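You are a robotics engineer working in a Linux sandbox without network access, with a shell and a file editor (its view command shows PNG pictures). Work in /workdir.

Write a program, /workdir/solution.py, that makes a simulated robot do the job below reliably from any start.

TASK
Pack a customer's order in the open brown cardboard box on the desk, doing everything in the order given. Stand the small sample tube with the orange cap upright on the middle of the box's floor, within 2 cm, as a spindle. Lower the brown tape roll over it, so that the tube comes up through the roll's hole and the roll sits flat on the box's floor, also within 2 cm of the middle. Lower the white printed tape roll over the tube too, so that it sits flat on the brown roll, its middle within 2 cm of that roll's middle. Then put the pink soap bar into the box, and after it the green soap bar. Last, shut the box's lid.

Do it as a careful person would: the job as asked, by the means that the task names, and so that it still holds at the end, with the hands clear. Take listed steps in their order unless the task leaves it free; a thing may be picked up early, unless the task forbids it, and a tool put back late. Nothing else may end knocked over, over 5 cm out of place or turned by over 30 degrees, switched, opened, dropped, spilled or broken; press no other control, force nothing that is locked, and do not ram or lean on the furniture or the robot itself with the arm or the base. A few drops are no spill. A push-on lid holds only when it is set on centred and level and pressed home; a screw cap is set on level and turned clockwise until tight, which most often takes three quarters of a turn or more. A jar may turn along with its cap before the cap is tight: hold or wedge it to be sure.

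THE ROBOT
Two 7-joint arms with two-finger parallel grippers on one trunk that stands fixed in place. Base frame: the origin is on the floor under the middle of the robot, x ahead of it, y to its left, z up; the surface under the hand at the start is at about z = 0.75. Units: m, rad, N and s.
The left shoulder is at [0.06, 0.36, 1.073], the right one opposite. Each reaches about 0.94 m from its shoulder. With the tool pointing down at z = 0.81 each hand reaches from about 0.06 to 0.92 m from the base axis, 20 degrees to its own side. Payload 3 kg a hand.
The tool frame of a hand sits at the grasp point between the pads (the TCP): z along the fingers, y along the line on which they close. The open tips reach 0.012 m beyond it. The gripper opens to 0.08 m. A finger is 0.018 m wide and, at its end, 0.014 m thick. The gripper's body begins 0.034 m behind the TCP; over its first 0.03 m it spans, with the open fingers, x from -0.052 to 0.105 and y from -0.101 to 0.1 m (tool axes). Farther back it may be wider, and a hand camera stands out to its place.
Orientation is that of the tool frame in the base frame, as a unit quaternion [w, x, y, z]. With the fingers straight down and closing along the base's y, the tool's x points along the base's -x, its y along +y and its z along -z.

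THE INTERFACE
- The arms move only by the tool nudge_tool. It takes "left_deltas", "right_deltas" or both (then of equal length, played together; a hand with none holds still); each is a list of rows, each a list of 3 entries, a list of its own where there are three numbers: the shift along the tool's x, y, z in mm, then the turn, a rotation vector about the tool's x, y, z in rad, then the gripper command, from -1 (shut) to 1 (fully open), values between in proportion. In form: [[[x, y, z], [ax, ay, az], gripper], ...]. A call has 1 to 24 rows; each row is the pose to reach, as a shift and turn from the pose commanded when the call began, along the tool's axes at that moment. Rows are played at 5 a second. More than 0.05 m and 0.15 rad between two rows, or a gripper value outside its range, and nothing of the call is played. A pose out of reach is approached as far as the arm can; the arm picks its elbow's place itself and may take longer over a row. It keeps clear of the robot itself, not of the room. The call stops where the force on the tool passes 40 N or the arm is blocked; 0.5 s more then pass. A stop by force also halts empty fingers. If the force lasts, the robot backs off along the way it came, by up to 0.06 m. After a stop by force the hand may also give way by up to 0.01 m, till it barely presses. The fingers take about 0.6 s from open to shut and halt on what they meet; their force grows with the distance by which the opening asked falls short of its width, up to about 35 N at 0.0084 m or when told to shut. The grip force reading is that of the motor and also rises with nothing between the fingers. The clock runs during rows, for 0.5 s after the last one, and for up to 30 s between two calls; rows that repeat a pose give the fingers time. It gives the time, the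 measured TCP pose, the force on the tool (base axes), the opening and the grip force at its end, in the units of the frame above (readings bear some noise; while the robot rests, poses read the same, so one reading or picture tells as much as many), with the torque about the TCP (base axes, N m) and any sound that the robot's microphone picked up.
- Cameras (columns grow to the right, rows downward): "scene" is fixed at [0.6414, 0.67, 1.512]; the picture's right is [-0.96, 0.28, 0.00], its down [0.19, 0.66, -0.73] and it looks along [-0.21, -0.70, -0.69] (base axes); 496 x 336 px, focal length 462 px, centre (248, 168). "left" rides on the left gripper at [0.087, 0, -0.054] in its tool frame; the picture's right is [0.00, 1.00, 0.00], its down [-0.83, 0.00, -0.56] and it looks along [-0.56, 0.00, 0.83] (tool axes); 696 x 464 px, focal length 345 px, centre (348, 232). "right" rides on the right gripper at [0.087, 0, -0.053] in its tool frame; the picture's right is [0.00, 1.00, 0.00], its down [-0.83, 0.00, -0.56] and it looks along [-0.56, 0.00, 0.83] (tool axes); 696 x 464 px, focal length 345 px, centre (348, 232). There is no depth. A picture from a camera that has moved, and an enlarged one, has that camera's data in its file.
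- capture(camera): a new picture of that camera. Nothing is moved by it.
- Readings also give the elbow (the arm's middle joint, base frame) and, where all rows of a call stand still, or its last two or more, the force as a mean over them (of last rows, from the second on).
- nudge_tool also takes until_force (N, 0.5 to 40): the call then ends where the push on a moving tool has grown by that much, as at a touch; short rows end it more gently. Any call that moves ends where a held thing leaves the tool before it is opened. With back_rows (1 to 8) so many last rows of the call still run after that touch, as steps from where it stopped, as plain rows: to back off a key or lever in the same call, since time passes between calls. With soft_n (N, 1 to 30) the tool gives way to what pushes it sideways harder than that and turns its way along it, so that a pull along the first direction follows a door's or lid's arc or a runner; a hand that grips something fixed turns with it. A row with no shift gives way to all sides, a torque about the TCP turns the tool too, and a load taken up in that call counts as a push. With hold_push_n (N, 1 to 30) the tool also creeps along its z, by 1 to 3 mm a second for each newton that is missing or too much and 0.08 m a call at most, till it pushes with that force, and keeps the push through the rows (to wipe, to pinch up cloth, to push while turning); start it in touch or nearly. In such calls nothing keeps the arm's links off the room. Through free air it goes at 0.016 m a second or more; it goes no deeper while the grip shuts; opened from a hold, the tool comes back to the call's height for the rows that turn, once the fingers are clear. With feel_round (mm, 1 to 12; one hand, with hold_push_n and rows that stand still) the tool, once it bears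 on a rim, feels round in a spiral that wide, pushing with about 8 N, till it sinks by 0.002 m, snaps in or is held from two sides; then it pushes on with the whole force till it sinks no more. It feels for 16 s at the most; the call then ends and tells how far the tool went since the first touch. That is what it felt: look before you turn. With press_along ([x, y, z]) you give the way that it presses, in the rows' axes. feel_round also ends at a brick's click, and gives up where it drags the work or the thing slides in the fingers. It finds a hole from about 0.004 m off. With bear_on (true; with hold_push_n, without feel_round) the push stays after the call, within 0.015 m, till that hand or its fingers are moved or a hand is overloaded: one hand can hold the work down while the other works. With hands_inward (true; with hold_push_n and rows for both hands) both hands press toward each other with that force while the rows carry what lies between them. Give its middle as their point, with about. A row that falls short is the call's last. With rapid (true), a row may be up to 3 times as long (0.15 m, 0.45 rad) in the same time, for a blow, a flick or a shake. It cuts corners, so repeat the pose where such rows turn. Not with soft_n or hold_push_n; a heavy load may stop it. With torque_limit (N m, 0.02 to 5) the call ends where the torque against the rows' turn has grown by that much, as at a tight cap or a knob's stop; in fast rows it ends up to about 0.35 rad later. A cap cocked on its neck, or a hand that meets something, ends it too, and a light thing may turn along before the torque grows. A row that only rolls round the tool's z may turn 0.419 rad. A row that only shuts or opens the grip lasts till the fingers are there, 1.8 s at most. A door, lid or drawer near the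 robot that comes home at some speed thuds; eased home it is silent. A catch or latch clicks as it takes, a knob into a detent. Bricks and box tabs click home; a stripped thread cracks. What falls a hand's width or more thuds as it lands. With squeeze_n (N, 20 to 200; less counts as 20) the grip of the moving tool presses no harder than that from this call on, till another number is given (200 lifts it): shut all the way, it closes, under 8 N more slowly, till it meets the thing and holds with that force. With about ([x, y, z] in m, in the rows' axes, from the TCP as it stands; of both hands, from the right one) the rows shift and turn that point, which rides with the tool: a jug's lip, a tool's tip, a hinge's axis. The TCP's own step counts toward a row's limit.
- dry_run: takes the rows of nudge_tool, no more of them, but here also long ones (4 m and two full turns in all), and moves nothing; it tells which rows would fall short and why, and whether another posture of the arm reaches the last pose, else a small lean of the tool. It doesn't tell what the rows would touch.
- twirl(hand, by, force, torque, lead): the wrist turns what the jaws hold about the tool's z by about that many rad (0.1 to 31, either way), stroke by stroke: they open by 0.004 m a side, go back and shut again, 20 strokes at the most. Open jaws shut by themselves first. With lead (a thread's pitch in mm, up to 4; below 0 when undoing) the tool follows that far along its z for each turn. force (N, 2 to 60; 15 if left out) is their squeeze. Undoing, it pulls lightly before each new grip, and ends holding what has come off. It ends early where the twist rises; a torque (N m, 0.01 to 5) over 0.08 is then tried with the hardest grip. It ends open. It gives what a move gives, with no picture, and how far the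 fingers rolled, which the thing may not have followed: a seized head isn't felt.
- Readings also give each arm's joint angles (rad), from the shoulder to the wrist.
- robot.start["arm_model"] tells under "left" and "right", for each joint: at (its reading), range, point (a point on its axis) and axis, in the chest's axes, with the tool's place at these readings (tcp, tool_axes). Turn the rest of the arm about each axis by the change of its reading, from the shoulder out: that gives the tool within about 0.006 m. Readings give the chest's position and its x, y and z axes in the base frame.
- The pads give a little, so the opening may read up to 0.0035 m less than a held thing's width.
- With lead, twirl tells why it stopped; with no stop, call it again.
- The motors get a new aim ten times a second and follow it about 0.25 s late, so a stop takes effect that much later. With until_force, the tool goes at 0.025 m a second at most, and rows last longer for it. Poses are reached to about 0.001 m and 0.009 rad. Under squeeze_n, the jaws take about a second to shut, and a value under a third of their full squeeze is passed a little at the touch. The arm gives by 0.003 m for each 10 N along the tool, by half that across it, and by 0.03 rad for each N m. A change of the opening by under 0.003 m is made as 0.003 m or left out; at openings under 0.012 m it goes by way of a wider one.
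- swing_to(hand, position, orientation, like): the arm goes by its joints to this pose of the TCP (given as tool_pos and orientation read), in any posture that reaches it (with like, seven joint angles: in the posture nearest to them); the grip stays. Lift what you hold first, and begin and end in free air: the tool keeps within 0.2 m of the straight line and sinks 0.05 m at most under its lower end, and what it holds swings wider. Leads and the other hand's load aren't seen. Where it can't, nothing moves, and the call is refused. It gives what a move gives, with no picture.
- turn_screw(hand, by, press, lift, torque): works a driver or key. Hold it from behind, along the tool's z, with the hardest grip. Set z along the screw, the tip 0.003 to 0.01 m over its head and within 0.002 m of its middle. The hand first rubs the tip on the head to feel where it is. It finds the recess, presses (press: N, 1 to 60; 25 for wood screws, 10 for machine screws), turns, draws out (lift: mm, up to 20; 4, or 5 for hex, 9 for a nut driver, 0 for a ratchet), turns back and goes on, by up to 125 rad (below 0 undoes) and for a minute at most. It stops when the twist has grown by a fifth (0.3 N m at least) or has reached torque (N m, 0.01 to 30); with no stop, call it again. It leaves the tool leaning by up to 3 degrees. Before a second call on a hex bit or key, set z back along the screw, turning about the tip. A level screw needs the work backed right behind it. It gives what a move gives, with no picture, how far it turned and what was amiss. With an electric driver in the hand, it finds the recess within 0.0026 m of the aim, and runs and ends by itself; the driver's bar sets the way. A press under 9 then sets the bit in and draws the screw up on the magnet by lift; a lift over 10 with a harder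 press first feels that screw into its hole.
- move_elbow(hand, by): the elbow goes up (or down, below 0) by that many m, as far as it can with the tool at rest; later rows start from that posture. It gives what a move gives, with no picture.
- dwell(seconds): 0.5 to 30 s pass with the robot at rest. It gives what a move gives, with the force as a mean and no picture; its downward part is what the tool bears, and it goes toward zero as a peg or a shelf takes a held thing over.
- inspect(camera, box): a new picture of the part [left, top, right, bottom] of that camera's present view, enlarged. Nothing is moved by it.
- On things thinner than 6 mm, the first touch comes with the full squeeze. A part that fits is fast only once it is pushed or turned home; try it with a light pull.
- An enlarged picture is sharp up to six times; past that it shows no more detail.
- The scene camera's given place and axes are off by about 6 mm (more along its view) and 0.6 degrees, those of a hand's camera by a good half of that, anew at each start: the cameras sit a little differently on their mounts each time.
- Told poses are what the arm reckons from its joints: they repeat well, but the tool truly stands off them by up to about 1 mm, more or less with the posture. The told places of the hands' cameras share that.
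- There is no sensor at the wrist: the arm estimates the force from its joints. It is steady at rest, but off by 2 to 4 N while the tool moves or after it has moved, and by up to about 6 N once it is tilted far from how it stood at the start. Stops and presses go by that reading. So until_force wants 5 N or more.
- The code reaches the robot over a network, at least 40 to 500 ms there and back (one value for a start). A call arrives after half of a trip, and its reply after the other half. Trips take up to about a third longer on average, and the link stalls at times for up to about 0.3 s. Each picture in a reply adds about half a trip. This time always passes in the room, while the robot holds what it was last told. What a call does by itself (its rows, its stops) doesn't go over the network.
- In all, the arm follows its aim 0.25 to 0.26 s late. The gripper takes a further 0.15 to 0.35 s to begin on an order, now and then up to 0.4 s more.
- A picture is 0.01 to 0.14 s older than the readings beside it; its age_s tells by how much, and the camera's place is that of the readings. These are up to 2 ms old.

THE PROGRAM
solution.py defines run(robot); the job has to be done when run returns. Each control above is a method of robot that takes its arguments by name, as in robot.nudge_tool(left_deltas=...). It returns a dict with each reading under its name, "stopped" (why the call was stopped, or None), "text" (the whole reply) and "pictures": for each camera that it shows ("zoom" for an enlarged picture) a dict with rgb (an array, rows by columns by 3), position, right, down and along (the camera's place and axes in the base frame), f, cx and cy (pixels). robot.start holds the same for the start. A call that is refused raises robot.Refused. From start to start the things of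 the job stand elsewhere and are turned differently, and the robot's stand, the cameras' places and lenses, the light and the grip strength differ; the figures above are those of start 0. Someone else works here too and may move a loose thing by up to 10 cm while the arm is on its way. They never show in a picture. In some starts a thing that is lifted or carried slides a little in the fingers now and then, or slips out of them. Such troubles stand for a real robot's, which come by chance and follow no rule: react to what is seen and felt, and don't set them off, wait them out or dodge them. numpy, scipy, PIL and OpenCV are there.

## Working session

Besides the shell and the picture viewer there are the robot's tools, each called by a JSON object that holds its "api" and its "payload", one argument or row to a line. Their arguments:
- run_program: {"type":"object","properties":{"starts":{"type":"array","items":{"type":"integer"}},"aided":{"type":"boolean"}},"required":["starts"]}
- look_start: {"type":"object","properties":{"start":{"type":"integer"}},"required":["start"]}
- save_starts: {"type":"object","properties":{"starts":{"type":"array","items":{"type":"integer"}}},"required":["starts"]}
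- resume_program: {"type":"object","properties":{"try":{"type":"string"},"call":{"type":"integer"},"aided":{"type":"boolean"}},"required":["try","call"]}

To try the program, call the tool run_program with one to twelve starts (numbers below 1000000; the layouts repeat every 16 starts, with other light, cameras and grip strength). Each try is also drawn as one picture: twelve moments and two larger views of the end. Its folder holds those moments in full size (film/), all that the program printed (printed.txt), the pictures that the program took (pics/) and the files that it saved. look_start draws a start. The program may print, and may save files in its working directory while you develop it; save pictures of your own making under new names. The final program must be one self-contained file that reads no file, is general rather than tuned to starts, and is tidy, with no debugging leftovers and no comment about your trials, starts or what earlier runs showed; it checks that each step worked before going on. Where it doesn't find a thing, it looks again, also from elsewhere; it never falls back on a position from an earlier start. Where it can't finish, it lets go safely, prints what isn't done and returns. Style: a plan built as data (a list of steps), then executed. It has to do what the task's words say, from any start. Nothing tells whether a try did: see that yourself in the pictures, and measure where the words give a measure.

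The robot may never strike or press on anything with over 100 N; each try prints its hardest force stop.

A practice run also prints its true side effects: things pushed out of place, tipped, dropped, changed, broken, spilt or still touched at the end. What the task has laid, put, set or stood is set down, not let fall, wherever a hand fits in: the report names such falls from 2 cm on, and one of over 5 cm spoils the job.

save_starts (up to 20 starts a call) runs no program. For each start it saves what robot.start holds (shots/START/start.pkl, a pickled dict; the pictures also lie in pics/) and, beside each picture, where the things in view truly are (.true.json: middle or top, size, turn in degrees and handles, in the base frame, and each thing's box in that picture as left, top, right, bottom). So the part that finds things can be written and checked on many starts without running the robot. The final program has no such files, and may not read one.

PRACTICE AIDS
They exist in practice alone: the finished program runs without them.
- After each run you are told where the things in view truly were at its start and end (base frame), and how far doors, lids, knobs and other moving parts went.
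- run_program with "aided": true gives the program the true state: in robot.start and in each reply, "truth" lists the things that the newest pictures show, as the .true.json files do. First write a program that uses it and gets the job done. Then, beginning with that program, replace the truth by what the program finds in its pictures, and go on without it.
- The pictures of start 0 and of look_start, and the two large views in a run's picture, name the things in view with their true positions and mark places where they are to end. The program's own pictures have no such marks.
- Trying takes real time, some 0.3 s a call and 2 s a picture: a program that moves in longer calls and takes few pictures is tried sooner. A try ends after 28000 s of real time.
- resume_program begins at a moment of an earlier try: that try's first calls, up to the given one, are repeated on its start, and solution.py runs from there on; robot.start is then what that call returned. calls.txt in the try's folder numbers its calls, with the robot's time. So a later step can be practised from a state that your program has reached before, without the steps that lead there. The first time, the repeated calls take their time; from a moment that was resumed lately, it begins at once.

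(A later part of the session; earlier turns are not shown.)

```bash
cd /workdir && sed -n 520,960p solution.py
```

```text
    """Openings for one way of holding a thing."""
    approach: float
    command: float
    holding: float
    release: float
    squeeze: float = 200.0


INSIDE_JAWS = Jaws(approach=0.02, command=0.06, holding=0.043, release=0.0345)
SHUT_JAWS = Jaws(approach=0.0, command=0.0, holding=0.0, release=0.0)  # for pushing and dragging


def outside_jaws(thing, yaw):
    """Jaws for gripping a tube or a bar with the tool at this yaw."""
    width = round(float(np.ptp(thing.hull @ heading(yaw + 90))), 3)
    return Jaws(approach=min(width + 0.032, WIDE_OPEN), command=0.0, holding=width,
                release=min(width + 0.011, WIDE_OPEN), squeeze=25.0 if thing.kind is TUBE else 200.0)


@dataclass(frozen=True, eq=False)
class Way:
    """One way of moving a thing: which hand takes it how, and where it sets it down."""
    hand: object
    jaws: Jaws
    thing: Thing
    grip: Pose
    result: Thing
    goal: Pose
    drawback: float = 0.0

    @property
    def load(self):
        """The thing's hull in the tool's frame."""
        return (self.thing.hull - self.grip.position) @ self.grip.axes

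    def resembles(self, other):
        alike = self.goal.is_near(other.goal, 0.04, 40.0) or self.grip.is_near(other.grip, 0.04, 40.0)
        return alike and self.hand is other.hand and self.thing.kind is other.thing.kind


class Arm:
    """A model of an arm's joints (in rad), to foresee how it will follow the tool."""

    def __init__(self, model, chest):
        self.zero, self.limits = np.array(model["at"]), np.array(model["range"])
        self.axes = np.array(model["axis"]) / np.linalg.norm(model["axis"], axis=1, keepdims=True)
        self.points, self.tcp = np.add(model["point"], chest), np.add(model["tcp"], chest)
        self.tool_axes = np.array(model["tool_axes"]).T

    def place(self, angles):
        """For rows of joint angles: the joints' axes and points, the TCP and the tool's axes."""
        turned, moved = np.tile(np.eye(3), (len(angles), 1, 1)), 0.0
        axes, points = [], []
        for axis, point, angle in zip(self.axes, self.points, (angles - self.zero).T):
            axes.append(turned @ axis)
            points.append(turned @ point + moved)
            turned = turned @ Rotation.from_rotvec(np.outer(angle, axis)).as_matrix()
            moved = points[-1] - turned @ point
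        return np.stack(axes, 1), np.stack(points, 1), turned @ self.tcp + moved, turned @ self.tool_axes

    def follow(self, angles, positions, tool_axes):
        """The least change of rows of angles that takes the tool to nearby poses.

        Also gives the miss that is left, how nimble the arm is there, and points along its links."""
        for _ in range(2):
            axes, points, tcp, present = self.place(angles)
            error = np.c_[positions - tcp, Rotation.from_matrix(tool_axes @ present.transpose(0, 2, 1)).as_rotvec()]
            slopes = np.concatenate([np.cross(axes, tcp[:, None] - points), axes], 2)
            square = slopes.transpose(0, 2, 1) @ slopes
            angles = angles + (slopes @ np.linalg.solve(square + 1e-4 * np.eye(6), error[..., None]))[..., 0]
        shoulder, elbow, wrist = points[:, 1], points[:, 3], points[:, 5]
        links = np.vstack([np.linspace(shoulder, elbow, 5)[2:], np.linspace(elbow, wrist, 8),
                           elbow + np.multiply.outer([-0.055, 0.055], axes[:, 3]),
                           np.linspace((elbow + wrist) / 2, wrist - WRIST_BULGE * axes[:, 5], 5)])
        return angles, np.linalg.norm(error[:, :3], axis=1), np.sqrt(np.abs(np.linalg.det(square))), links


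class Hand:
    """One arm with its gripper and camera."""

    def __init__(self, robot, name):
        self.robot, self.name = robot, name
        self.side = 1 if name == "left" else -1
        self.arm = Arm(robot.start["arm_model"][name], robot.start["chest position"])
        self.home = Pose(np.array([0.42, 0.46 * self.side, 1.15]), 0.0)
        self.readings = robot.start
        self.opening = WIDE_OPEN
        self.way = None  # set while the hand has hold of a thing
        self.camera_offset = None

    @property
    def position(self):
        return np.array(self.readings[self.name + "_tool_pos"])

    @property
    def axes(self):
        return Rotation.from_quat(np.roll(self.readings[self.name + "_orientation"], -1)).as_matrix()

    @property
    def pose(self):
        axes = self.axes
        yaw = bearing(axes[:, 1]) - 90.0
        return Pose(self.position, yaw, np.degrees(np.arctan2(-axes[:, 2] @ heading(yaw), -axes[2, 2])))

    @property
    def width(self):
        return self.readings[self.name + "_grip_width"]

    @property
    def joints(self):
        return np.array(self.readings[self.name + "_joint angles"])

    @property
    def holds(self):
        return self.way is not None and abs(self.width - self.way.jaws.holding) < 0.007

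    @property
    def is_parked(self):
        return apart(self.position, self.home.position) < 0.03

    def parts(self):
        """The fingers and their load, each as points in the tool's frame."""
        return fingers(self.width) + ([self.way.load] if self.way else [])

    def _marks(self, poses):
        """Poses as rows of numbers, each yaw counted so that the wrist need not pass its stop."""
        middles = [bearing(pose.position - self.arm.points[0]) - 45.0 * self.side for pose in poses]
        return np.array([[*pose.position, wrap(pose.yaw, middle), pose.tilt] for pose, middle in zip(poses, middles)])

    def route(self, poses, step, swing=8.0):
        """Poses at most step and swing apart, from the first of poses (left out) through the others."""
        marks, route = self._marks(poses), []
        for start, end in zip(marks, marks[1:]):
            span = end - start
            count = int(np.ceil(max(np.linalg.norm(span[:3]) / step, np.linalg.norm(span[3:]) / swing, 1.0) - 1e-6))
            route += [Pose(mark[:3], *mark[3:]) for mark in np.linspace(start, end, count + 1)[1:]]
        return route

    def efforts(self, tours, things):
        """A cost for each list of poses, gone through from here; infinite if the arm cannot do it well.

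        The arm moves its joints as little as it can. Where it is clumsy its elbow swings out and down."""
        obstacles, here = Obstacles(things), self.pose
        marks = np.stack([self._marks([here, *tour]) for tour in tours], 1)
        angles = np.tile(self.joints, (len(tours), 1))
        travel, strain = np.zeros(len(tours)), np.zeros(len(tours))
        for start, end in zip(marks, marks[1:]):
            count = int(np.ceil(np.abs((end - start) / [0.04, 0.04, 0.04, 12.0, 8.0]).max() + 1e-6))
            for mark in np.linspace(start, end, count + 1)[1:]:
                axes = Rotation.from_euler("ZY", mark[:, 3:] + [0.0, 180.0], degrees=True).as_matrix()
                before, (angles, miss, nimble, links) = angles, self.arm.follow(angles, mark[:, :3], axes)
                spare = np.minimum(angles - self.arm.limits[:, 0], self.arm.limits[:, 1] - angles).min(1)
                room = obstacles.distances(links).min(0) - LINK_RADIUS
                travel += np.linalg.norm(angles - before, axis=1)
                strain = np.max([strain, miss / 0.01, (0.06 - nimble) / 0.04, (0.35 - spare) / 0.3,
                                 (0.05 - room) / 0.045, (np.abs(angles[:, 2]) - 0.6) / 0.8], axis=0)
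        return np.where(strain < 1.0, 0.04 * travel + strain ** 2, np.inf)

    def raise_elbow(self):
        """Bring the elbow back up if it has drifted aside. A shoulder that has turned over is undone at home."""
        if abs(self.joints[2]) > np.pi / 2 and self.is_parked:
            self.readings = self.robot.swing_to(
                hand=self.name, position=self.position.tolist(),
                orientation=self.readings[self.name + "_orientation"], like=self.arm.zero.tolist())
        if abs(self.joints[2]) > 0.45:
            self.readings = self.robot.move_elbow(hand=self.name, by=0.3)

    def _rows(self, route):
        position, axes = self.position, self.axes
        rows, last = [], np.zeros(3)
        for pose in route:
            rotation = Rotation.from_matrix(axes.T @ pose.axes).as_rotvec()
            if np.linalg.norm(rotation - last) > np.pi:  # go on past half a turn, not back round
                rotation *= 1.0 - 2.0 * np.pi / np.linalg.norm(rotation)
            shift, last = (pose.position - position) @ axes * 1000, rotation
            rows.append([shift.tolist(), rotation.tolist(), 2.0 * self.opening / WIDE_OPEN - 1.0])
        return {self.name + "_deltas": rows}

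    def reaches(self, poses):
        """Whether the robot itself finds the way through these poses in reach."""
        route = self.route([self.pose, *poses], 1.0, 45.0)
        return "every row is in reach" in self.robot.dry_run(**self._rows(route))["text"]

    def move(self, poses, step=0.045, feel=None):
        """Go through poses. With feel (N) a touch ends the move, and True tells of it."""
        route = self.route([self.pose, *poses], step)
        options = {"until_force": feel} if feel else {}
        for first in range(0, len(route), 20):
            self.readings = self.robot.nudge_tool(**self._rows(route[first:first + 20]), **options)
            stopped = self.readings["stopped"]
            if self.way and (not self.holds or "left the tool" in (stopped or "")):
                raise Slipped(f"the {self.way.thing.kind.name} slipped out of the fingers")
            if stopped and feel and "force" in stopped:
                return True
            if stopped:
                raise Blocked(f"the {self.name} hand was stopped: {stopped}")
        if np.linalg.norm(self.position - route[-1].position) > 0.01:
            raise Blocked(f"the {self.name} hand fell short of its pose")
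        return False

    def lower(self, pose, beyond=0.0):
        """Go down gently to a pose, and on by beyond, until a touch; tells how far above the pose it ends."""
        height = self.position[2] - pose.position[2]
        near = min(0.012, height)
        if not self.move([pose.raised(height), pose.raised(near)], 0.02, feel=7.0):
            self.move([pose.raised(-beyond)], 0.003, feel=5.0)
        return self.position[2] - pose.position[2]

    def slide(self, start, end):
        """Come down at start, bear lightly on what is there, go level to end, and rise."""
        height = self.lower(start)
        try:
            if height > 0.012:
                raise Blocked(f"the {self.name} hand met something on its way down")
            self.move([start.raised(height - 0.002), end.raised(height - 0.002)], 0.005)
        finally:
            self.move([self.pose.raised(0.06)], 0.02)

    def set_jaws(self, opening, **options):
        """Open or shut the fingers, and wait until they are there or have met something."""
        self.opening, before = opening, np.inf
        for _ in range(5):
            self.readings = self.robot.nudge_tool(**self._rows([self.pose]), **options)
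            if abs(self.width - opening) < 0.0015 or abs(self.width - before) < 0.001:
                return
            before = self.width

    def look(self):
        picture = self.robot.capture(camera=self.name)["pictures"][self.name]
        if self.camera_offset is None and self.width > WIDE_OPEN - 0.001:
            self.camera_offset = calibrate(picture, self.position, self.axes)
        hidden = [self.pose.carry(part) for part in self.parts()]
        return View(picture, self.camera_offset, hidden)


class Terrain:
    """How high the known things stand over each place of the desk, widened by a margin."""
    CELL, CORNER = 0.002, np.array([-0.1, -0.8])

    def __init__(self, things, margin, ground):
        heights = np.full((600, 800), ground, np.float32)
        solids = [solid for thing in things for solid in thing.solids()]
        for solid in sorted(solids, key=lambda solid: solid[:, 2].max()):
            outline = cv2.convexHull(self._cells(solid)[:, ::-1].astype(np.int32))
            cv2.fillConvexPoly(heights, outline, max(ground, solid[:, 2].max()))
        size = 2 * round(margin / self.CELL) + 1
        self.heights = cv2.dilate(heights, cv2.getStructuringElement(cv2.MORPH_ELLIPSE, (size, size)))

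    def _cells(self, points):
        return np.clip(np.rint((points[..., :2] - self.CORNER) / self.CELL), 0, [599, 799]).astype(int)

    def clearance(self, points):
        cells = self._cells(points)
        return float((points[:, 2] - self.heights[cells[:, 0], cells[:, 1]]).min())


class Obstacles:
    """The desk and points on the known things, to keep the arm's links away from."""

    def __init__(self, things):
        points = [np.zeros((0, 3))]
        for thing in things:
            if thing.kind is BOX:
                edges = np.vstack([along_loop(solid, solid, 30)[0] for solid in thing.solids()])
                points += [edges - down * UP for down in (0.0, 0.04, 0.08)]
            else:
                points.append(thing.hull)
        self.tree = cKDTree(np.vstack(points))

    def distances(self, points):
        return np.minimum(self.tree.query(points, distance_upper_bound=2 * LINK_RADIUS)[0], points[..., 2] - DESK)


# ---------------------------------------------------------------- the workplace

HOVER = 0.08  # height of the last look before a grip
STANDING_TILTS = ((-15.0, 75.0), (42.0, -48.0))  # at which a lying thing is taken, and stood on its end
BOX_TILT = 15.0  # tilt at which the hand and its camera fit into the box
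DESK_MIDDLE = np.array([0.55, 0.15])
OVERVIEWS = ((0.62, -0.02), (0.62, 0.22))
CLOSER_LOOKS = ((0.7, 0.1), (0.7, -0.08), (0.5, -0.12), (0.48, 0.08), (0.5, 0.28), (0.7, 0.28),
                (0.55, 0.45), (0.32, 0.35), (0.32, 0.15))


class Job:
    """The two hands and what they know of the desk."""

    def __init__(self, robot):
        self.robot = robot
        self.hands = [Hand(robot, "right"), Hand(robot, "left")]
        self.things = {}  # kind -> where it was last seen
        self.hints = {}  # kind -> where to look first when it is lost
        self.spots = {}  # kind -> where it first stood, which is a level place on the desk
        self.box_place = None  # where the box first stood
        self.chosen = None  # the way that was last chosen to move a thing
        self.blocked = []  # ways on which the arm or its load met something
        self.lid_tries = []  # (hand, place along the lid's edge) of each try at the lid

    @property
    def box(self):
        return self.things[BOX]

    def others(self, thing):
        return [other for other in self.things.values() if other.kind is not thing.kind]

    def in_box(self, xy):
        return BOX in self.things and (np.abs((xy - self.box.xy) @ self.box.axes[:2, :2]) < BOX_HALF).all()

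    def level_for(self, kind):
        """The height in the box on which a thing belongs."""
        return FLOOR + ROLL_HEIGHT if kind is WHITE_ROLL else FLOOR

    # ------------------------------------------------------------ getting about

    def make_room(self, hand):
        for other in self.hands:
            if other is not hand and not other.is_parked:
                self.travel(other, other.home)

    def easiest(self, options):
        """Of options (hand, poses, drawback), the index of the easiest that the robot finds in reach."""
        costs = np.array([drawback for _, _, drawback in options], float)
        for hand, other in zip(self.hands, self.hands[::-1]):
            own = [index for index, option in enumerate(options) if option[0] is hand]
            if own:
                if abs(hand.joints[2]) > np.pi / 2:
                    self.make_room(other)
                hand.raise_elbow()
                costs[own] += hand.efforts([options[index][1] for index in own], self.things.values())
                costs[own] += 0.0 if other.is_parked else 0.3
        for index in np.argsort(costs)[:min(8, np.isfinite(costs).sum())]:
            hand, poses, _ = options[index]
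            self.make_room(hand)
            if hand.reaches(poses):
                return index
        return None

    def travel(self, hand, goal):
        """Go to a pose in free air, over whatever stands on the way. A load is carried low."""
        if goal is not hand.home:
            self.make_room(hand)
        step = 0.03 if hand.way else 0.045
        route = [hand.pose, *hand.route([hand.pose, goal], step)]
        terrain = Terrain(self.things.values(), 0.018, DESK + 0.04)
        points = np.vstack([HAND_BODY, *hand.parts(), *fingers(hand.opening if not hand.way else hand.width)])
        planned = np.array([pose.position[2] for pose in route])
        heights = planned + 0.015 - [terrain.clearance(pose.carry(points)) for pose in route]
        heights = maximum_filter1d(np.maximum(heights, planned.min() if hand.way else planned), 3)
        heights = np.minimum(np.maximum.accumulate(heights), np.maximum.accumulate(heights[::-1])[::-1])
        end = goal.raised(max(0.0, 0.015 - terrain.clearance(goal.carry(points))))
        hand.move([pose.raised(by) for pose, by in zip(route, heights - planned)] + [end], step)

    def look_at(self, point, distance, yaws=range(0, 360, 30), hands=None):
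        """A picture of a point, taken steeply from above with the handier hand."""
        poses = [Pose(np.asarray(point), yaw, 27.0) for yaw in yaws]
        poses = [replace(pose, position=pose.carry(-CAMERA_PLACE - distance * CAMERA_VIEW)) for pose in poses]
        options = [(hand, [pose], 0.0) for hand in hands or self.hands for pose in poses]
        best = self.easiest(options)
        if best is None:
            raise Trouble("no hand can look there")
        hand, (pose,), _ = options[best]
        hand.opening = WIDE_OPEN
        self.travel(hand, pose)
        return hand.look()

    # ------------------------------------------------------------ finding things

    def notice(self, view, kind, middle, reach, level=DESK, rests=None):
        """Note where a picture shows a thing, if it does."""
        thing = search(view, kind, middle, reach, level, rests)
        if thing is None or thing.score < kind.least_score:
            return None
        if level > DESK and not self.in_box(thing.xy):
            return None
        if level <= FLOOR and kind is not BOX:
            thing = refine(view, replace(thing, level=FLOOR if self.in_box(thing.xy) else DESK))
        self.things[kind] = thing
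        return thing

    def track(self, view, thing):
        """Note where a thing is now. At its last place its outline alone tells it, whatever the glare."""
        kept = search(view, thing.kind, thing.xy, 0.008, thing.level, [thing.rest], by_colour=False)
        found = self.notice(view, thing.kind, thing.xy, 0.11, thing.level)
        if kept and kept.score > (found.score if found else 0.34):
            found = self.things[thing.kind] = kept
        return found

    def survey(self):
        """Find the box, and get an overview of the desk with each hand."""
        for x, y, distance in ((0.35, -0.05, 0.33), (0.38, 0.1, 0.36), (0.38, -0.18, 0.36), (0.45, 0.0, 0.38)):
            view = self.look_at((x, y, RIM), distance, [0.0])
            if self.notice(view, BOX, (x, y), 0.2):
                self.box_place = self.box.xy
                break
        else:
            raise Trouble("the box is not to be seen")
        views = [view] + [self.look_at((*place, DESK), 0.35, hands=[hand])
                          for hand, place in zip(self.hands, OVERVIEWS)]
        for kind in GOODS:
            usual = next(iter(kind.rests))
            fits = [fit for fit in (search(view, kind, DESK_MIDDLE, 0.42, DESK, [usual]) for view in views) if fit]
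            fits = [fit for fit in fits if all(apart(fit.xy, spot) > 0.025 for spot in self.spots.values())]
            best = max(fits, key=lambda fit: fit.score, default=None)
            if best and best.score > kind.least_score:
                self.things[kind], self.spots[kind] = best, best.xy

    def look_into_box(self, aside=0.0, is_open=True):
        """A picture from above the box, which is measured afresh; what is packed goes along with it."""
        for distance in (0.25, 0.25, 0.33):
            before = self.box
            view = self.look_at(before.local(0.015, aside, RIM), distance, [before.yaw])
            if self.notice(view, BOX, before.xy, 0.13):
                for kind, thing in self.things.items():
                    if thing.level > DESK and apart(before.xy, self.box.xy) > 0.007:
                        self.things[kind] = replace(thing, xy=thing.xy + self.box.xy - before.xy)
                if apart(before.xy, self.box.xy) < 0.025:
                    return view
            elif not is_open:
                return view
        raise Trouble("the box is not to be seen")

    def find(self, kind):
        """Look for a thing from one place after another, on the desk and on what is packed."""
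        if kind in self.things:
            self.lose(kind, self.things[kind].xy)
        for place in ([self.hints[kind]] if kind in self.hints else []) + [*CLOSER_LOOKS, self.box.xy]:
            try:
                view = self.look_at((*place, DESK), 0.3)
            except Trouble:
                continue
            tops = [thing.top for thing in self.things.values() if thing.kind in ROLLS and thing.level > DESK]
            thing = self.notice(view, kind, self.box.xy, 0.07, max(tops)) if tops else None
            thing = thing or self.notice(view, kind, place, 0.25)
            if thing:
                return thing
        raise Trouble(f"the {kind.name} is not to be seen")

    def lose(self, kind, hint):
        self.things.pop(kind, None)
        self.hints[kind] = np.asarray(hint)[:2]
```

```bash
cd /workdir && sed -n 960,1393p solution.py
```

```text
    # ------------------------------------------------------------ ways to move a thing

    def ways_to_box(self, thing, hand):
        """Take an upright thing by its top, to go to its place in the box."""
        box, level = self.box, self.level_for(thing.kind)
        if thing.kind in SOAPS:
            taken = [other.xy for other in self.others(thing) if other.kind in SOAPS and other.level == FLOOR]
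            ends = [box.local(0.018, side * 0.098, 0.0)[:2] for side in (1, -1)]
            ends = [end for end in ends if all(apart(end, other) > 0.1 for other in taken)]
            goals = [(end, box.yaw + quarter) for end in ends for quarter in (90, -90)]
            jaws, depth, tilt, yaws = outside_jaws(thing, thing.yaw), 0.003, 0.0, (thing.yaw, thing.yaw + 180)
        else:
            goals = [(box.xy, box.yaw)]
            jaws, depth = (INSIDE_JAWS, 0.001) if thing.kind in ROLLS else (outside_jaws(thing, 0.0), 0.01)
            tilt, yaws = BOX_TILT, box.yaw + np.arange(0, 360, 15)
        height = thing.top - depth - thing.level
        for yaw in yaws:
            for xy, goal_yaw in goals:
                facing_in = (box.xy - xy) @ heading(goal_yaw)[:2] >= 0
                yield Way(hand, jaws, thing, Pose(np.r_[thing.xy, thing.level + height], yaw, tilt),
                          replace(thing, xy=xy, yaw=goal_yaw, level=level),
                          Pose(np.r_[xy, level + height], goal_yaw, tilt), 0.0 if facing_in else 0.3)

    def free_spots(self, thing):
        """Places at and between those where things first stood, the roomiest first."""
        obstacles = Obstacles(self.others(thing))
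        pairs = combinations_with_replacement([*self.spots.values()] or [thing.xy], 2)
        places = np.array([[*(first + second) / 2, DESK + 0.02] for first, second in pairs])
        spots = []
        for place in places[np.argsort(-obstacles.tree.query(places)[0]), :2]:
            if all(apart(place, spot) > 0.04 for spot in spots):
                spots.append(place)
        return spots

    def ways_to_spots(self, thing, hand, grip, rest, tilt, spots):
        """Ways to set a thing down on the desk, with the tool at another tilt, and to rest so."""
        jaws, lever = outside_jaws(thing, grip.yaw), (grip.position - thing.position) @ grip.axes
        for spot in spots:
            for yaw in range(0, 360, 30):
                result = replace(thing, rest=rest, xy=spot, yaw=thing.yaw + yaw - grip.yaw, level=DESK)
                goal = Pose(Pose(result.position, yaw, tilt).carry(lever), yaw, tilt)
                yield Way(hand, jaws, thing, grip, result, goal, abs(spot[0] - DESK_MIDDLE[0]))

    def ways_to_stand(self, thing, hand):
        """Take a lying thing by one end (a tube by its cap), and stand it on the other."""
        spots = self.free_spots(thing)[:8]
        for end in (thing.yaw,) if thing.kind is TUBE else (thing.yaw, thing.yaw + 180):
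            inset = ((thing.hull - thing.position) @ heading(end)).max() - 0.012
            point = np.r_[thing.xy, max(thing.level + 0.018, thing.top - 0.016)] + inset * heading(end)
            for before, after in STANDING_TILTS:
                grip = Pose(point, end if after < before else end + 180, before)
                yield from self.ways_to_spots(thing, hand, grip, "upright", after, spots)

    def ways_to_shift(self, thing, hand):
        """Take a tube or a bar in any way that fits, just to set it down where there is more room.

        The fingers may come down askew; they turn the thing as they shut."""
        spots = [spot for spot in self.free_spots(thing) if apart(spot, thing.xy) > 0.04][:2]
        point = np.r_[thing.middle, max(thing.level + 0.018, thing.top - 0.006)]
        for yaw in np.r_[self.box.yaw + np.arange(0, 360, 15), thing.yaw + np.arange(0, 360, 90)]:
            skew = (yaw - thing.yaw + 45) % 90 - 45
            turned = thing.turned(skew)
            jaws = outside_jaws(turned, yaw)
            across = (jaws.holding + FINGER_WIDTH * abs(heading(skew)[1])) / heading(skew)[0]
            jaws = replace(jaws, approach=min(round(across + 0.02, 2), WIDE_OPEN))
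            drawback = abs(skew) / 60 + (across > WIDE_OPEN - 0.008)
            for tilt in (0.0, 15.0, 30.0, 45.0) if across < WIDE_OPEN - 0.003 else ():
                for way in self.ways_to_spots(turned, hand, Pose(point, yaw, tilt), thing.rest, tilt, spots):
                    yield replace(way, jaws=jaws, drawback=way.drawback + drawback)

    def ways_to_drag(self, thing, hand):
        """Draw a thing that the fingers cannot get round out into the open, by bearing on its top.

        The fingers trail, so that they do not dig in."""
        point = np.r_[thing.middle, thing.top + 0.008]
        for aside in (0.0, 45.0, -45.0) if thing.level == DESK else ():
            shift = 0.04 * heading(self.box.yaw + aside)
            result = replace(thing, xy=thing.xy + shift[:2])
            for yaw, tilt in product(self.box.yaw + np.arange(0, 360, 15), (-15.0, 0.0, 15.0, 30.0, 45.0)):
                grip = Pose(point, yaw, tilt)
                if grip.axes[:, 2] @ shift < 0.001:
                    yield Way(hand, SHUT_JAWS, thing, grip, result, grip.shifted(shift), abs(aside) / 90)

    def best_way(self, thing):
        """The easiest way to move a thing on that is in reach and leaves room round the hand, or None."""
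        roomy, tight = (Terrain(self.others(thing), margin, 0.0) for margin in (0.02, 0.004))
        direct = self.ways_to_box if thing.rest == "upright" else self.ways_to_stand
        for family in (direct, self.ways_to_shift, self.ways_to_drag):
            ways, options = [], []
            for way in (way for hand in self.hands for way in family(thing, hand)):
                shape = np.vstack([HAND_BODY, *fingers(way.jaws.approach)])
                points = way.grip.carry(shape)
                if tight.clearance(points) < 0.001:
                    continue
                poses = [way.grip.raised(HOVER), way.grip, way.goal.raised(HOVER), way.goal]
                if way.jaws is SHUT_JAWS:
                    points = np.vstack([points, way.goal.carry(shape), way.result.hull + 0.003 * UP])
                elif way.result.level == DESK:
                    on_top = Pose(np.r_[way.result.xy, way.result.top], way.goal.yaw)
                    points = np.vstack([points, way.goal.carry(shape), on_top.carry(shape), way.result.hull])
                    poses += [on_top.raised(HOVER)]
                if tight.clearance(points) >= 0.001:
                    cramped = roomy.clearance(points) < 0.01
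                    ways.append(way)
                    options.append((way.hand, poses, way.drawback + cramped + sum(map(way.resembles, self.blocked))))
            best = self.easiest(options)
            if best is not None:
                return ways[best]
        return None

    def choose(self, kind):
        """Settle on a way to move a thing. If it is lost or seems out of reach, it is looked for afresh."""
        self.chosen = self.best_way(self.things[kind]) if kind in self.things else None
        self.chosen = self.chosen or self.best_way(self.find(kind))
        if self.chosen is None:
            raise Trouble(f"no hand can get at the {kind.name}")
        return self.chosen

    # ------------------------------------------------------------ handling

    def approach(self, kind):
        """Bring a hand over a thing and take a last look from there; gives the way to move it.

        The box may hide the thing from that look; then a look from elsewhere has to do."""
        way, is_hidden = self.choose(kind), False
        for _ in range(4):
            hand = way.hand
            hand.opening = way.jaws.approach
            self.travel(hand, way.grip.raised(HOVER))
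            view = hand.look()
            for other in self.others(way.thing):
                if other.kind in GOODS and other.level == DESK:
                    self.track(view, other)
            is_lost = not self.track(view, self.things[kind]) and not is_hidden
            if is_lost:
                self.lose(kind, way.thing.xy)
            aimed, way = way, self.choose(kind)
            if way.hand is hand and way.jaws == aimed.jaws and way.grip.is_near(hand.pose, 0.015, 20.0):
                self.lose(kind, way.thing.xy)
                return way
            is_hidden = is_lost and apart(way.thing.xy, aimed.thing.xy) < 0.006
        raise Trouble(f"the {kind.name} does not stay where it was seen")

    def pick_up(self, way):
        hand, kind = way.hand, way.thing.kind
        if hand.lower(way.grip) > 0.004:
            hand.move([hand.pose.raised(HOVER)])
            raise Blocked(f"the hand met something above the {kind.name}")
        hand.way = way
        hand.set_jaws(way.jaws.command, squeeze_n=way.jaws.squeeze)
        if not hand.holds:
            raise Trouble(f"the fingers missed the {kind.name}")
        hand.move([hand.pose.raised(0.05)], 0.02)

    def let_go(self, hand):
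        """Ease the fingers and draw them up. A roll that clings to them is set down once more."""
        jaws, low, hand.way = hand.way.jaws, hand.pose, None
        for narrower in (0.0, 0.003, 0.006):
            hand.set_jaws(jaws.release - narrower)
            hand.move([low.raised(0.022)], 0.011)
            if jaws is not INSIDE_JAWS:
                break
            hand.set_jaws(jaws.command)
            if hand.width > jaws.command - 0.006:
                break
            hand.lower(low)
        hand.move([low.raised(0.09)], 0.03)

    def set_down(self, hand, goal, result):
        """Lower the load until it is borne, and let go."""
        on_rim = result.kind in SOAPS and result.level == FLOOR
        beyond = goal.position[2] - (RIM - 0.033) if on_rim else 0.008
        if hand.lower(goal, beyond) > 0.016 and hand.lower(goal, beyond) > 0.016:
            hand.move([hand.pose.raised(0.05)], 0.02)
            raise Blocked(f"the {result.kind.name} met something on its way down")
        self.things[result.kind] = result
        self.let_go(hand)

    def check_box_unmoved(self, view):
        box = self.box
        kept, best = refine(view, box), search(view, BOX, box.xy, 0.11)
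        best = best if best and best.score > kept.score + 0.08 else kept
        if best.score < 0.2 or apart(best.xy, box.xy) > 0.008:
            raise Trouble("the box has been moved")

    def recover(self):
        """Put back whatever a hand still holds, and get the fingers clear."""
        for hand in self.hands:
            way = hand.way
            try:
                if hand.holds:
                    self.travel(hand, way.grip.raised(0.05))
                    self.set_down(hand, way.grip, way.thing)
            except Trouble as trouble:
                print(f"While putting it back, {trouble}.")
            if hand.holds:
                with suppress(Trouble):
                    hand.lower(hand.pose.raised(way.grip.position[2] - hand.position[2]))
            if hand.way:
                self.lose(way.thing.kind, hand.position)
                self.let_go(hand)
                self.robot.dwell(seconds=1.5)


# ---------------------------------------------------------------- the steps

def pack(job, kind):
    """Bring a thing to its place in the box, standing it up on the desk first if it lies."""
    for _ in range(5):
        way = job.approach(kind)
        if way.jaws is SHUT_JAWS:
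            way.hand.slide(way.grip, way.goal)
            continue
        job.pick_up(way)
        if way.result.level > DESK:
            break
        job.travel(way.hand, way.goal.raised(0.04))
        job.set_down(way.hand, way.goal, way.result)
    else:
        raise Trouble(f"the {kind.name} does not stay upright")
    hand, goal, result = way.hand, way.goal, way.result
    above = replace(goal, position=np.r_[goal.position[:2], RIM + 0.11])
    if kind in ROLLS:
        job.travel(hand, above.shifted(0.085 * heading(goal.yaw)))
        tube = job.notice(hand.look(), TUBE, job.box.xy, 0.02, FLOOR, ["upright"])
        if tube is None:
            raise Trouble("the tube is not in the middle of the box")
        # The fingers pass on either side of the tube, so the hand follows it along the box.
        shift = ((tube.xy - result.xy) @ heading(goal.yaw + 90)[:2]) * heading(goal.yaw + 90)
        goal, above = goal.shifted(shift), above.shifted(shift)
    job.travel(hand, above)
    job.check_box_unmoved(hand.look())
    job.set_down(hand, goal, result)


def tube_stands(job, kind, view):
    tube = job.notice(view, kind, job.box.xy, 0.14, FLOOR)
    return tube is not None and tube.rest == "upright" and apart(tube.xy, job.box.xy) < 0.012


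def roll_sits(job, kind, view):
    below = job.box if kind is BROWN_ROLL else job.things.get(BROWN_ROLL, job.box)
    roll = job.notice(view, kind, job.box.xy, 0.09, job.level_for(kind))
    if roll is None or apart(roll.xy, below.xy) > 0.018 or abs(refine(view, roll, True).level - roll.level) > 0.006:
        return False
    return job.notice(view, TUBE, roll.xy, HOLE_RADIUS - TUBE_RADIUS, FLOOR, ["upright"]) is not None


def soap_is_inside(job, kind, view):
    """The bar may stand, lean or lie, so it is told as a new pale patch on the card beside the rolls."""
    if kind in job.things and job.things[kind].level != FLOOR:
        return False
    places = np.array([job.box.local(x, side * y, FLOOR + 0.03) for side in (1, -1)
                       for x in np.arange(-0.06, 0.061, 0.005) for y in np.arange(0.07, 0.131, 0.005)])
    for thing in job.things.values():
        if thing.kind not in (BOX, kind):
            places = places[~view.covers(thing.hull, places, 6)]
    warmth = view.sample(view.warmth, places)
    pale = places[warmth < 0.66 * np.median(warmth)]
    if len(pale) < 25:
        return False
    bar = Thing(kind, "upright", np.median(pale[:, :2], axis=0), job.box.yaw + 90, FLOOR)
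    fit = search(view, kind, bar.xy, 0.03, FLOOR, by_colour=False)
    job.things[kind] = fit if fit and fit.score > kind.least_score else bar
    return True


def box_is_in_place(job, kind, view=None):
    return apart(job.box.xy, job.box_place) < 0.035


def put_box_back(job, kind):
    """If the box has been shifted, push it toward its place by the rim, square to one wall."""
    if box_is_in_place(job, kind):
        return
    box = job.box
    x, y = (job.box_place - box.xy) @ box.axes[:2, :2]
    if abs(x) > abs(y):
        wall, shift = box.local(BOX_HALF[0], 0.0, RIM + 0.004), x * heading(box.yaw)
    else:
        wall, shift = box.local(0.0, np.sign(y) * BOX_HALF[1], RIM + 0.004), y * heading(box.yaw + 90)
    ahead = shift / np.linalg.norm(shift)
    start, end = (Pose(wall + by, box.yaw + 180) for by in (-0.03 * ahead, shift - 0.015 * ahead))
    best = job.easiest([(hand, [start.raised(0.04), start, end], 0.0) for hand in job.hands])
    if best is None:
        raise Trouble("no hand can push the box back")
    hand = job.hands[best]
    hand.opening = 0.0
    job.travel(hand, start.raised(0.04))
    hand.slide(start, end)


# The shut fingers sweep round the hinge: angle, distance from the hinge, distance behind the lid.
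LID_SWEEP = ((110, 0.172, 0.013), (100, 0.17, 0.013), (90, 0.168, 0.013), (80, 0.165, 0.013), (60, 0.16, 0.013),
             (40, 0.155, 0.013), (25, 0.155, 0.016), (12, 0.155, 0.016), (0, 0.155, 0.016))


def lid_sweep(box, opened, along):
    return [Pose(lid_point(box, angle, radius, along, behind), box.yaw + 180)
            for angle, radius, behind in ((opened, 0.18, 0.027), *LID_SWEEP)]


def reach_for_lid(job):
    """Bring a hand over the open lid's free edge, clear of the other arm; gives it and its place along the edge."""
    places, options = [], []
    for hand, other in zip(job.hands, job.hands[::-1]):
        for along in (0.0, 0.045, -0.045):
            sweep = lid_sweep(job.box, LID_OPEN, along)
            crowded = max(0.0, 0.25 - apart(sweep[0].position, other.arm.points[0]))
            drawback = 2.0 * abs(along) + 10.0 * crowded + 0.5 * job.lid_tries.count((hand, along))
            places.append((hand, along))
            options.append((hand, [sweep[0].raised(0.06), *sweep], drawback))
    best = job.easiest(options)
    if best is None:
        raise Trouble("no hand can get behind the lid")
    job.lid_tries.append(places[best])
    hand, poses, _ = options[best]
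    hand.opening = 0.0
    job.travel(hand, poses[0])
    return places[best]


def lid_angle(box, view):
    """How far the lid is open, if its free edge shows."""
    angles = np.arange(108, 135)
    edges = np.array([[lid_point(box, angle, LID_LENGTH, along) for along in np.linspace(-0.05, 0.05, 20)]
                      for angle in angles])
    scores = view.support(edges, heading(box.yaw + 90), 4.0)
    return angles[scores.argmax()] if scores.max() > 0.4 else None


def shut_lid(job, kind):
    """Reach down behind the lid, push it over, and press it home."""
    hand, along = reach_for_lid(job)
    opened = lid_angle(job.box, hand.look())
    if opened is None or abs(opened - LID_OPEN) > 4:
        job.look_into_box(is_open=False)
        hand, along = reach_for_lid(job)
        opened = lid_angle(job.box, hand.look())
    sweep = lid_sweep(job.box, opened or LID_OPEN, along)
    if hand.lower(sweep[0]) > 0.005:
        hand.move([sweep[0].raised(0.06)])
        raise Trouble("the fingers did not get behind the lid")
    hand.move(sweep[1:-1], 0.012)
    hand.move([sweep[-1].raised(-0.006)], 0.002, feel=10.0)
    gap = hand.position[2] - sweep[-1].position[2]
    hand.move([hand.pose.raised(0.1)], 0.03)
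    if gap > 0.005:
        raise Trouble("the lid does not come down on the rim")


def lid_is_shut(job, kind, view):
    def support(angle):
        corners = np.array([lid_point(job.box, angle, radius, side * BOX_HALF[1], CARD)
                            for radius, side in ((0, 1), (LID_LENGTH, 1), (LID_LENGTH, -1), (0, -1))])
        return view.support(*along_loop(corners, corners, 120), 4.0)

    roll = search(view, WHITE_ROLL, job.box.xy, 0.03, job.level_for(WHITE_ROLL))
    return max(range(0, 131, 3), key=support) <= 6 and (roll is None or roll.score < WHITE_ROLL.least_score)


@dataclass(frozen=True)
class Step:
    text: str
    kind: Kind
    act: object  # (job, kind)
    holds: object  # (job, kind, view of the box from above) -> whether the step is done


PLAN = [
    Step("stand the tube on the middle of the box's floor", TUBE, pack, tube_stands),
    Step("lower the brown tape roll over the tube", BROWN_ROLL, pack, roll_sits),
    Step("lower the white tape roll onto the brown one", WHITE_ROLL, pack, roll_sits),
    Step("put the pink soap bar into the box", PINK_SOAP, pack, soap_is_inside),
    Step("put the green soap bar into the box", GREEN_SOAP, pack, soap_is_inside),
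    Step("see that the box stands in its place", BOX, put_box_back, box_is_in_place),
    Step("shut the lid", BOX, shut_lid, lid_is_shut),
]
ATTEMPTS = 8


def confirm(job, step):
    """Whether a step is done, by one look into the box or else by a second one from aside."""
    for aside in (0.0, 0.02):
        if step.holds(job, step.kind, job.look_into_box(aside, is_open=step.act is not shut_lid)):
            return True
    return False


def attempt(job, step):
    """Have one go at a step; tells whether it is done."""
    try:
        step.act(job, step.kind)
    except (Trouble, job.robot.Refused) as trouble:
        print(f"Trouble with '{step.text}': {trouble}.")
        if isinstance(trouble, Blocked) and job.chosen:
            job.blocked.append(job.chosen)
        job.recover()
        if isinstance(trouble, Slipped):
            job.look_into_box()
            return False
    return confirm(job, step)


def execute(job, plan):
    """Carry out the steps in their order; tells how many of them are done."""
    done, attempts = 0, [0] * len(plan)
    while done < len(plan) and attempts[done] < ATTEMPTS:
        step = plan[done]
        attempts[done] += 1
        try:
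            if attempt(job, step):
                print(f"Done: {step.text}.")
                done += 1
            elif done and plan[done - 1].kind is TUBE and not confirm(job, plan[done - 1]):
                done -= 1
        except (Trouble, job.robot.Refused) as trouble:
            print(f"Trouble after '{step.text}': {trouble}.")
    return done


def run(robot):
    job, done = Job(robot), 0
    try:
        job.survey()
        done = execute(job, PLAN)
        job.recover()
        for hand in job.hands:
            job.travel(hand, hand.home)
    except (Trouble, robot.Refused) as trouble:
        print(f"Stopping: {trouble}.")
    for step in PLAN[done:]:
        print(f"Not done: {step.text}.")
```

View /workdir/runs/033_start114/film.png

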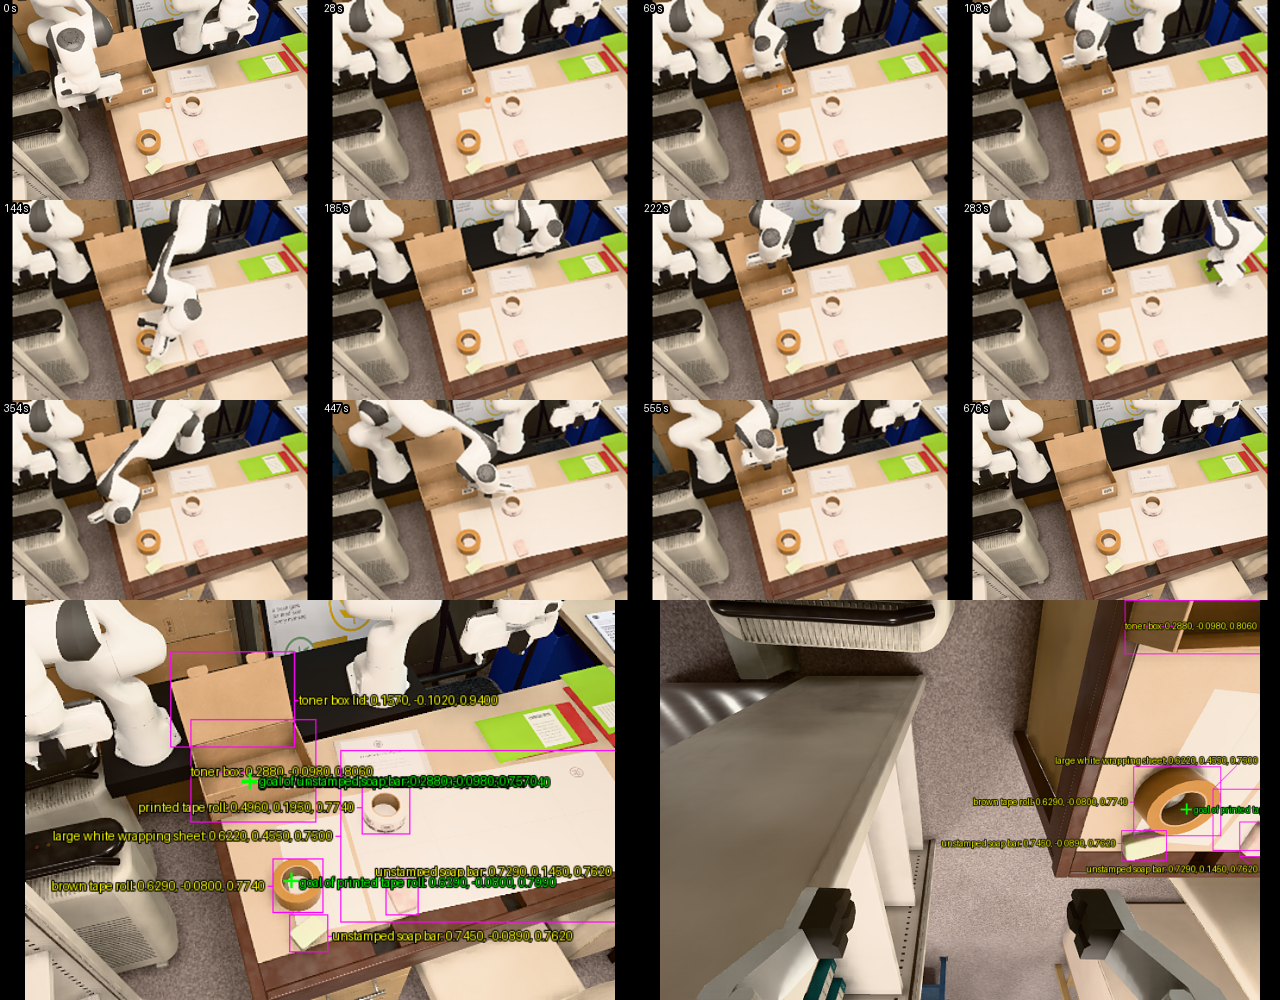

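View /workdir/runs/033_start121/film.png

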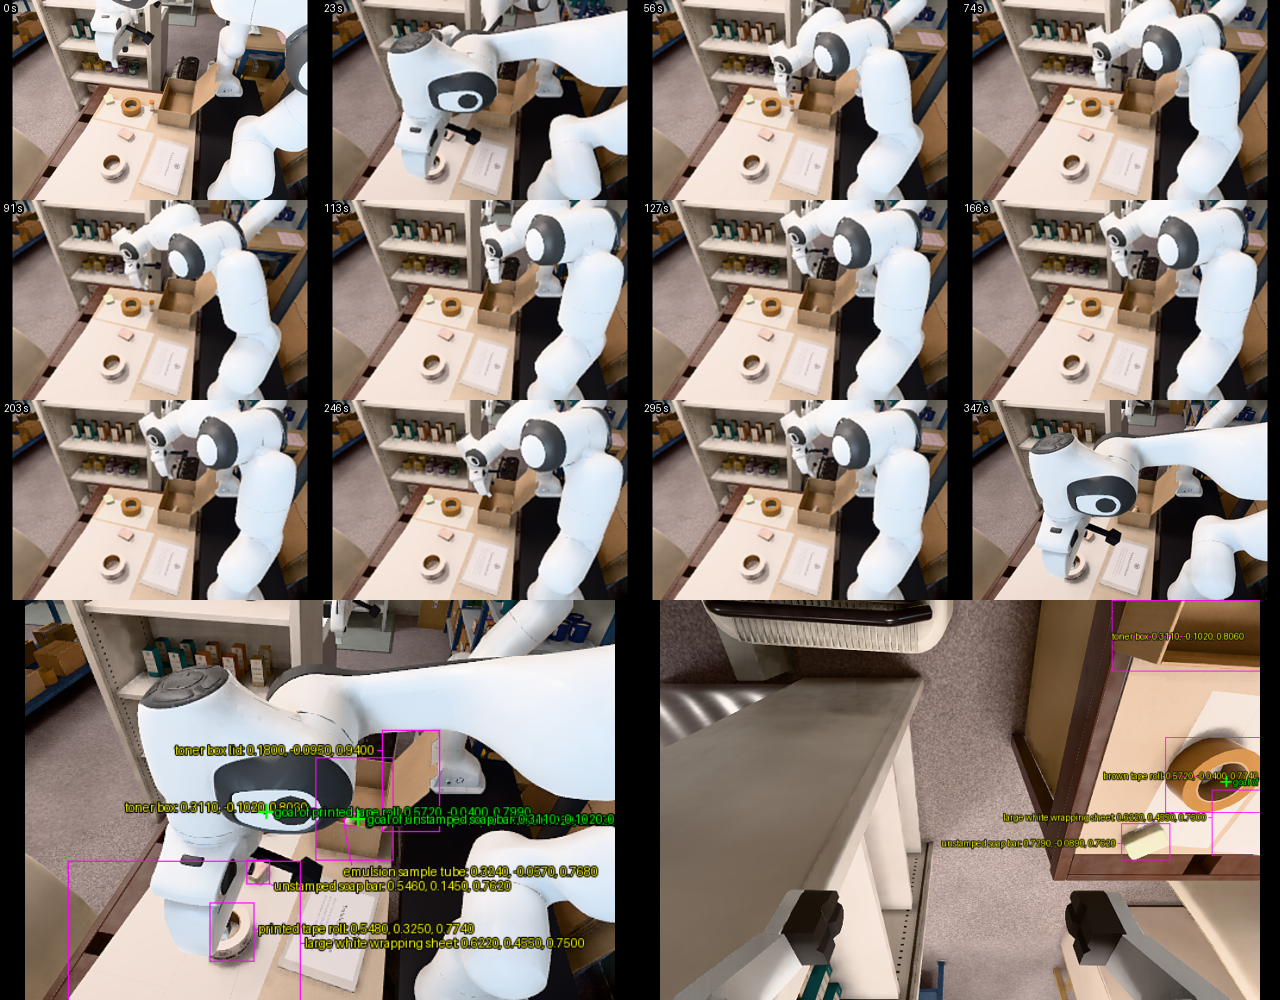

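```bash
cd /workdir; ls runs/033_start114 runs/033_start114/pics | head -80; head -c 6000 runs/033_start114/calls.txt
```

```text
runs/033_start114:
calls.txt
film
film.png
pics
printed.txt
solution.py

runs/033_start114/pics:
000_left.json
000_left.png
000_right.json
000_right.png
000_scene.json
000_scene.png
005_left.json
005_left.png
010_right.json
010_right.png
016_left.json
016_left.png
020_left.json
020_left.png
038_left.json
038_left.png
042_left.json
042_left.png
046_left.json
046_left.png
050_left.json
050_left.png
054_left.json
054_left.png
058_left.json
058_left.png
062_left.json
062_left.png
066_left.json
066_left.png
070_left.json
070_left.png
074_left.json
074_left.png
077_left.json
077_left.png
081_left.json
081_left.png
084_left.json
084_left.png
088_left.json
088_left.png
092_left.json
092_left.png
096_left.json
096_left.png
100_left.json
100_left.png
103_left.json
103_left.png
107_left.json
107_left.png
110_left.json
110_left.png
114_left.json
114_left.png
118_left.json
118_left.png
121_left.json
121_left.png
124_left.json
124_left.png
128_left.json
128_left.png
131_left.json
131_left.png
134_left.json
134_left.png
138_left.json
138_left.png
142_left.json
1 2.6 s nudge_tool
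2 2.9 s dry_run
3 5.9 s nudge_tool
4 6.2 s capture
5 17.6 s nudge_tool
6 17.9 s dry_run
7 22.4 s nudge_tool
8 22.6 s capture
9 28.5 s nudge_tool
10 28.8 s dry_run
11 32.0 s nudge_tool
12 32.3 s capture
13 48.7 s dry_run
14 51.2 s nudge_tool
15 51.5 s capture
16 55.3 s dry_run
17 59.2 s nudge_tool
18 60.9 s nudge_tool
19 62.4 s nudge_tool
20 63.9 s nudge_tool
21 65.4 s nudge_tool
22 69.3 s nudge_tool
23 70.8 s nudge_tool
24 72.0 s nudge_tool
25 73.5 s nudge_tool
26 75.8 s dwell
27 76.1 s dry_run
28 77.8 s nudge_tool
29 78.1 s capture
30 81.8 s dry_run
31 83.5 s nudge_tool
32 83.8 s capture
33 95.2 s dry_run
34 96.8 s nudge_tool
35 97.2 s capture
36 107.5 s dry_run
37 109.0 s nudge_tool
38 109.3 s capture
39 120.0 s dry_run
40 121.8 s nudge_tool
41 122.1 s capture
42 128.8 s dry_run
43 131.9 s nudge_tool
44 132.2 s capture
45 135.9 s dry_run
46 137.9 s nudge_tool
47 138.2 s capture
48 144.4 s dry_run
49 146.7 s nudge_tool
50 147.0 s capture
51 155.6 s dry_run
52 157.8 s nudge_tool
53 158.1 s capture
54 163.5 s dry_run
55 165.9 s nudge_tool
56 166.2 s capture
57 167.9 s dry_run
58 170.2 s nudge_tool
59 170.5 s capture
60 173.0 s dry_run
61 175.7 s nudge_tool
62 176.0 s capture
63 178.2 s dry_run
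64 181.8 s nudge_tool
65 182.1 s capture
66 185.3 s dry_run
67 187.6 s nudge_tool
68 187.9 s capture
69 193.2 s dry_run
70 195.8 s nudge_tool
71 196.1 s capture
72 210.2 s dry_run
73 212.2 s nudge_tool
74 212.5 s capture
75 220.2 s dry_run
76 221.7 s nudge_tool
77 222.0 s capture
78 228.8 s dry_run
79 230.7 s nudge_tool
80 231.2 s capture
81 237.2 s dry_run
82 240.4 s nudge_tool
83 240.7 s capture
84 244.4 s dry_run
85 246.5 s nudge_tool
86 246.8 s capture
87 252.8 s dry_run
88 255.0 s nudge_tool
89 255.3 s capture
90 264.2 s dry_run
91 266.5 s nudge_tool
92 266.8 s capture
93 271.0 s dry_run
94 273.4 s nudge_tool
95 273.7 s capture
96 275.5 s dry_run
97 277.7 s nudge_tool
98 278.0 s capture
99 280.1 s dry_run
100 282.6 s nudge_tool
101 283.0 s capture
102 285.1 s dry_run
103 288.8 s nudge_tool
104 289.3 s capture
105 291.8 s dry_run
106 294.1 s nudge_tool
107 294.4 s capture
108 299.1 s dry_run
109 301.6 s nudge_tool
110 302.0 s capture
111 314.5 s dry_run
112 316.6 s nudge_tool
113 316.9 s capture
114 324.1 s dry_run
115 325.5 s nudge_tool
116 325.8 s capture
117 335.9 s dry_run
118 337.7 s nudge_tool
119 338.0 s capture
120 344.4 s dry_run
121 346.8 s nudge_tool
122 347.1 s capture
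123 351.4 s dry_run
124 353.7 s nudge_tool
125 354.0 s capture
126 359.9 s dry_run
127 361.7 s nudge_tool
128 361.9 s capture
129 367.9 s dry_run
130 371.6 s nudge_tool
131 373.5 s nudge_tool
132 375.1 s nudge_tool
133 376.1 s nudge_tool
134 377.7 s nudge_tool
135 378.9 s nudge_tool
136 380.3 s nudge_tool
137 382.6 s dwell
138 387.5 s nudge_tool
139 387.8 s dry_run
140 390.8 s nudge_tool
141 391.2 s capture
142 400.4 s dry_run
143 401.9 s nudge_tool
144 402.2 s capture
145 412.7 s dry_run
146 414.6 s nudge_tool
147 414.9 s capture
148 420.6 s move_elbow
149 421.0 s dry_run
150 424.1 s nudge_tool
151 424.4 s capture
152 428.7 s dry_run
153 430.7 s nudge_tool
154 431.0 s capture
155 437.9 s dry_run
156 440.1 s nudge_tool
157 440.5 s capture
158 444.6 s dry_run
159 446.8 s nudge_tool
160 447.2 s capture
161 452.3 s dry_run
162 454.8 s nudge_tool
163 455.1 s capture
164 461.2 s nudge_tool
165 461.6 s dry_run
166 465.2 s nudge_tool
167 465.5 s capture
168 467.7 s dry_run
169 469.9 s nudge_tool
170 470.2 s capture
171 472.0 s dry_run
172 474.9 s nudge_tool
173 475.2 s capture
174 477.8 s dry_run
175 480.1 s nudge_tool
176 480.4 s capture
177 486.0 s dry_run
178 488.4 s nudge_tool
179 488.7 s capture
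180 496.4 s dry_run
181 497.8 s nudge_tool
182 498.2 s capture
183 503.6 s dry_run
184 505.5 s nudge_tool
185 505.7 s capture
186 509.7 s dry_run
187 512.2 s nudge_tool
188 512.5 s capture
189 514.8 s dry_run
190 517.0 s nudge_tool
191 517.3 s capture
192 520.2 s dry_run
193 522.3 s nudge_tool
194 522.6 s capture
195 525.8 s dry_run
196 529.5 s nudge_tool
197 531.3 s nudge_tool
198 533.9 s nudge_tool
199 535.5 s nudge_tool
200 536.7 s nudge_tool
201 538.1 s nudge_tool
202 540.4 s dwell
203 545.1 s nudge_tool
204 545.4 s dry_run
205 548.4 s nudge_tool
206 548.8 s capture
207 555.4 s dry_run
208 556.8 s nudge_tool
209 557.2 s capture
210 567.8 s dry_run
211 569.8 s nudge_tool
212 570.1 s capture
213 575.5 s dry_run
214 578.6 s nudge_tool
215 578.9 s capture
216 582.1 s dry_run
217 584.1 s nudge_tool
218 584.4 s capture
219 589.5 s dry_run
220 591.8 s nudge_tool
221 592.1 s capture
222 597.0 s dry_run
223 599.4 s nudge_tool
224 599.7 s capture
225 606.0 s dry_run
226 608.4 s nudge_tool
227 608.8 s capture
228 615.2 s nudge_tool
229 615.6 s dry_run
230 619.2 s nudge_tool
231 619.5 s capture
232 621.5 s dry_run
233 623.9 s nudge_tool
234 624.2 s capture
235 625.5 s dry_run
236 628.4 s nudge_tool
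237 628.7 s capture
238 631.8 s dry_run
239 634.1 s nudge_tool
240 634.5 s capture
241 639.4 s dry_run
242 642.0 s nudge_tool
243 642.3 s capture
244 651.8 s dry_run
245 653.9 s nudge_tool
246 654.2 s capture
247 663.0 s dry_run
248 664.5 s nudge_tool
249 664.9 s capture
250 671.7 s nudge_tool
251 675.7 s nudge_tool
```

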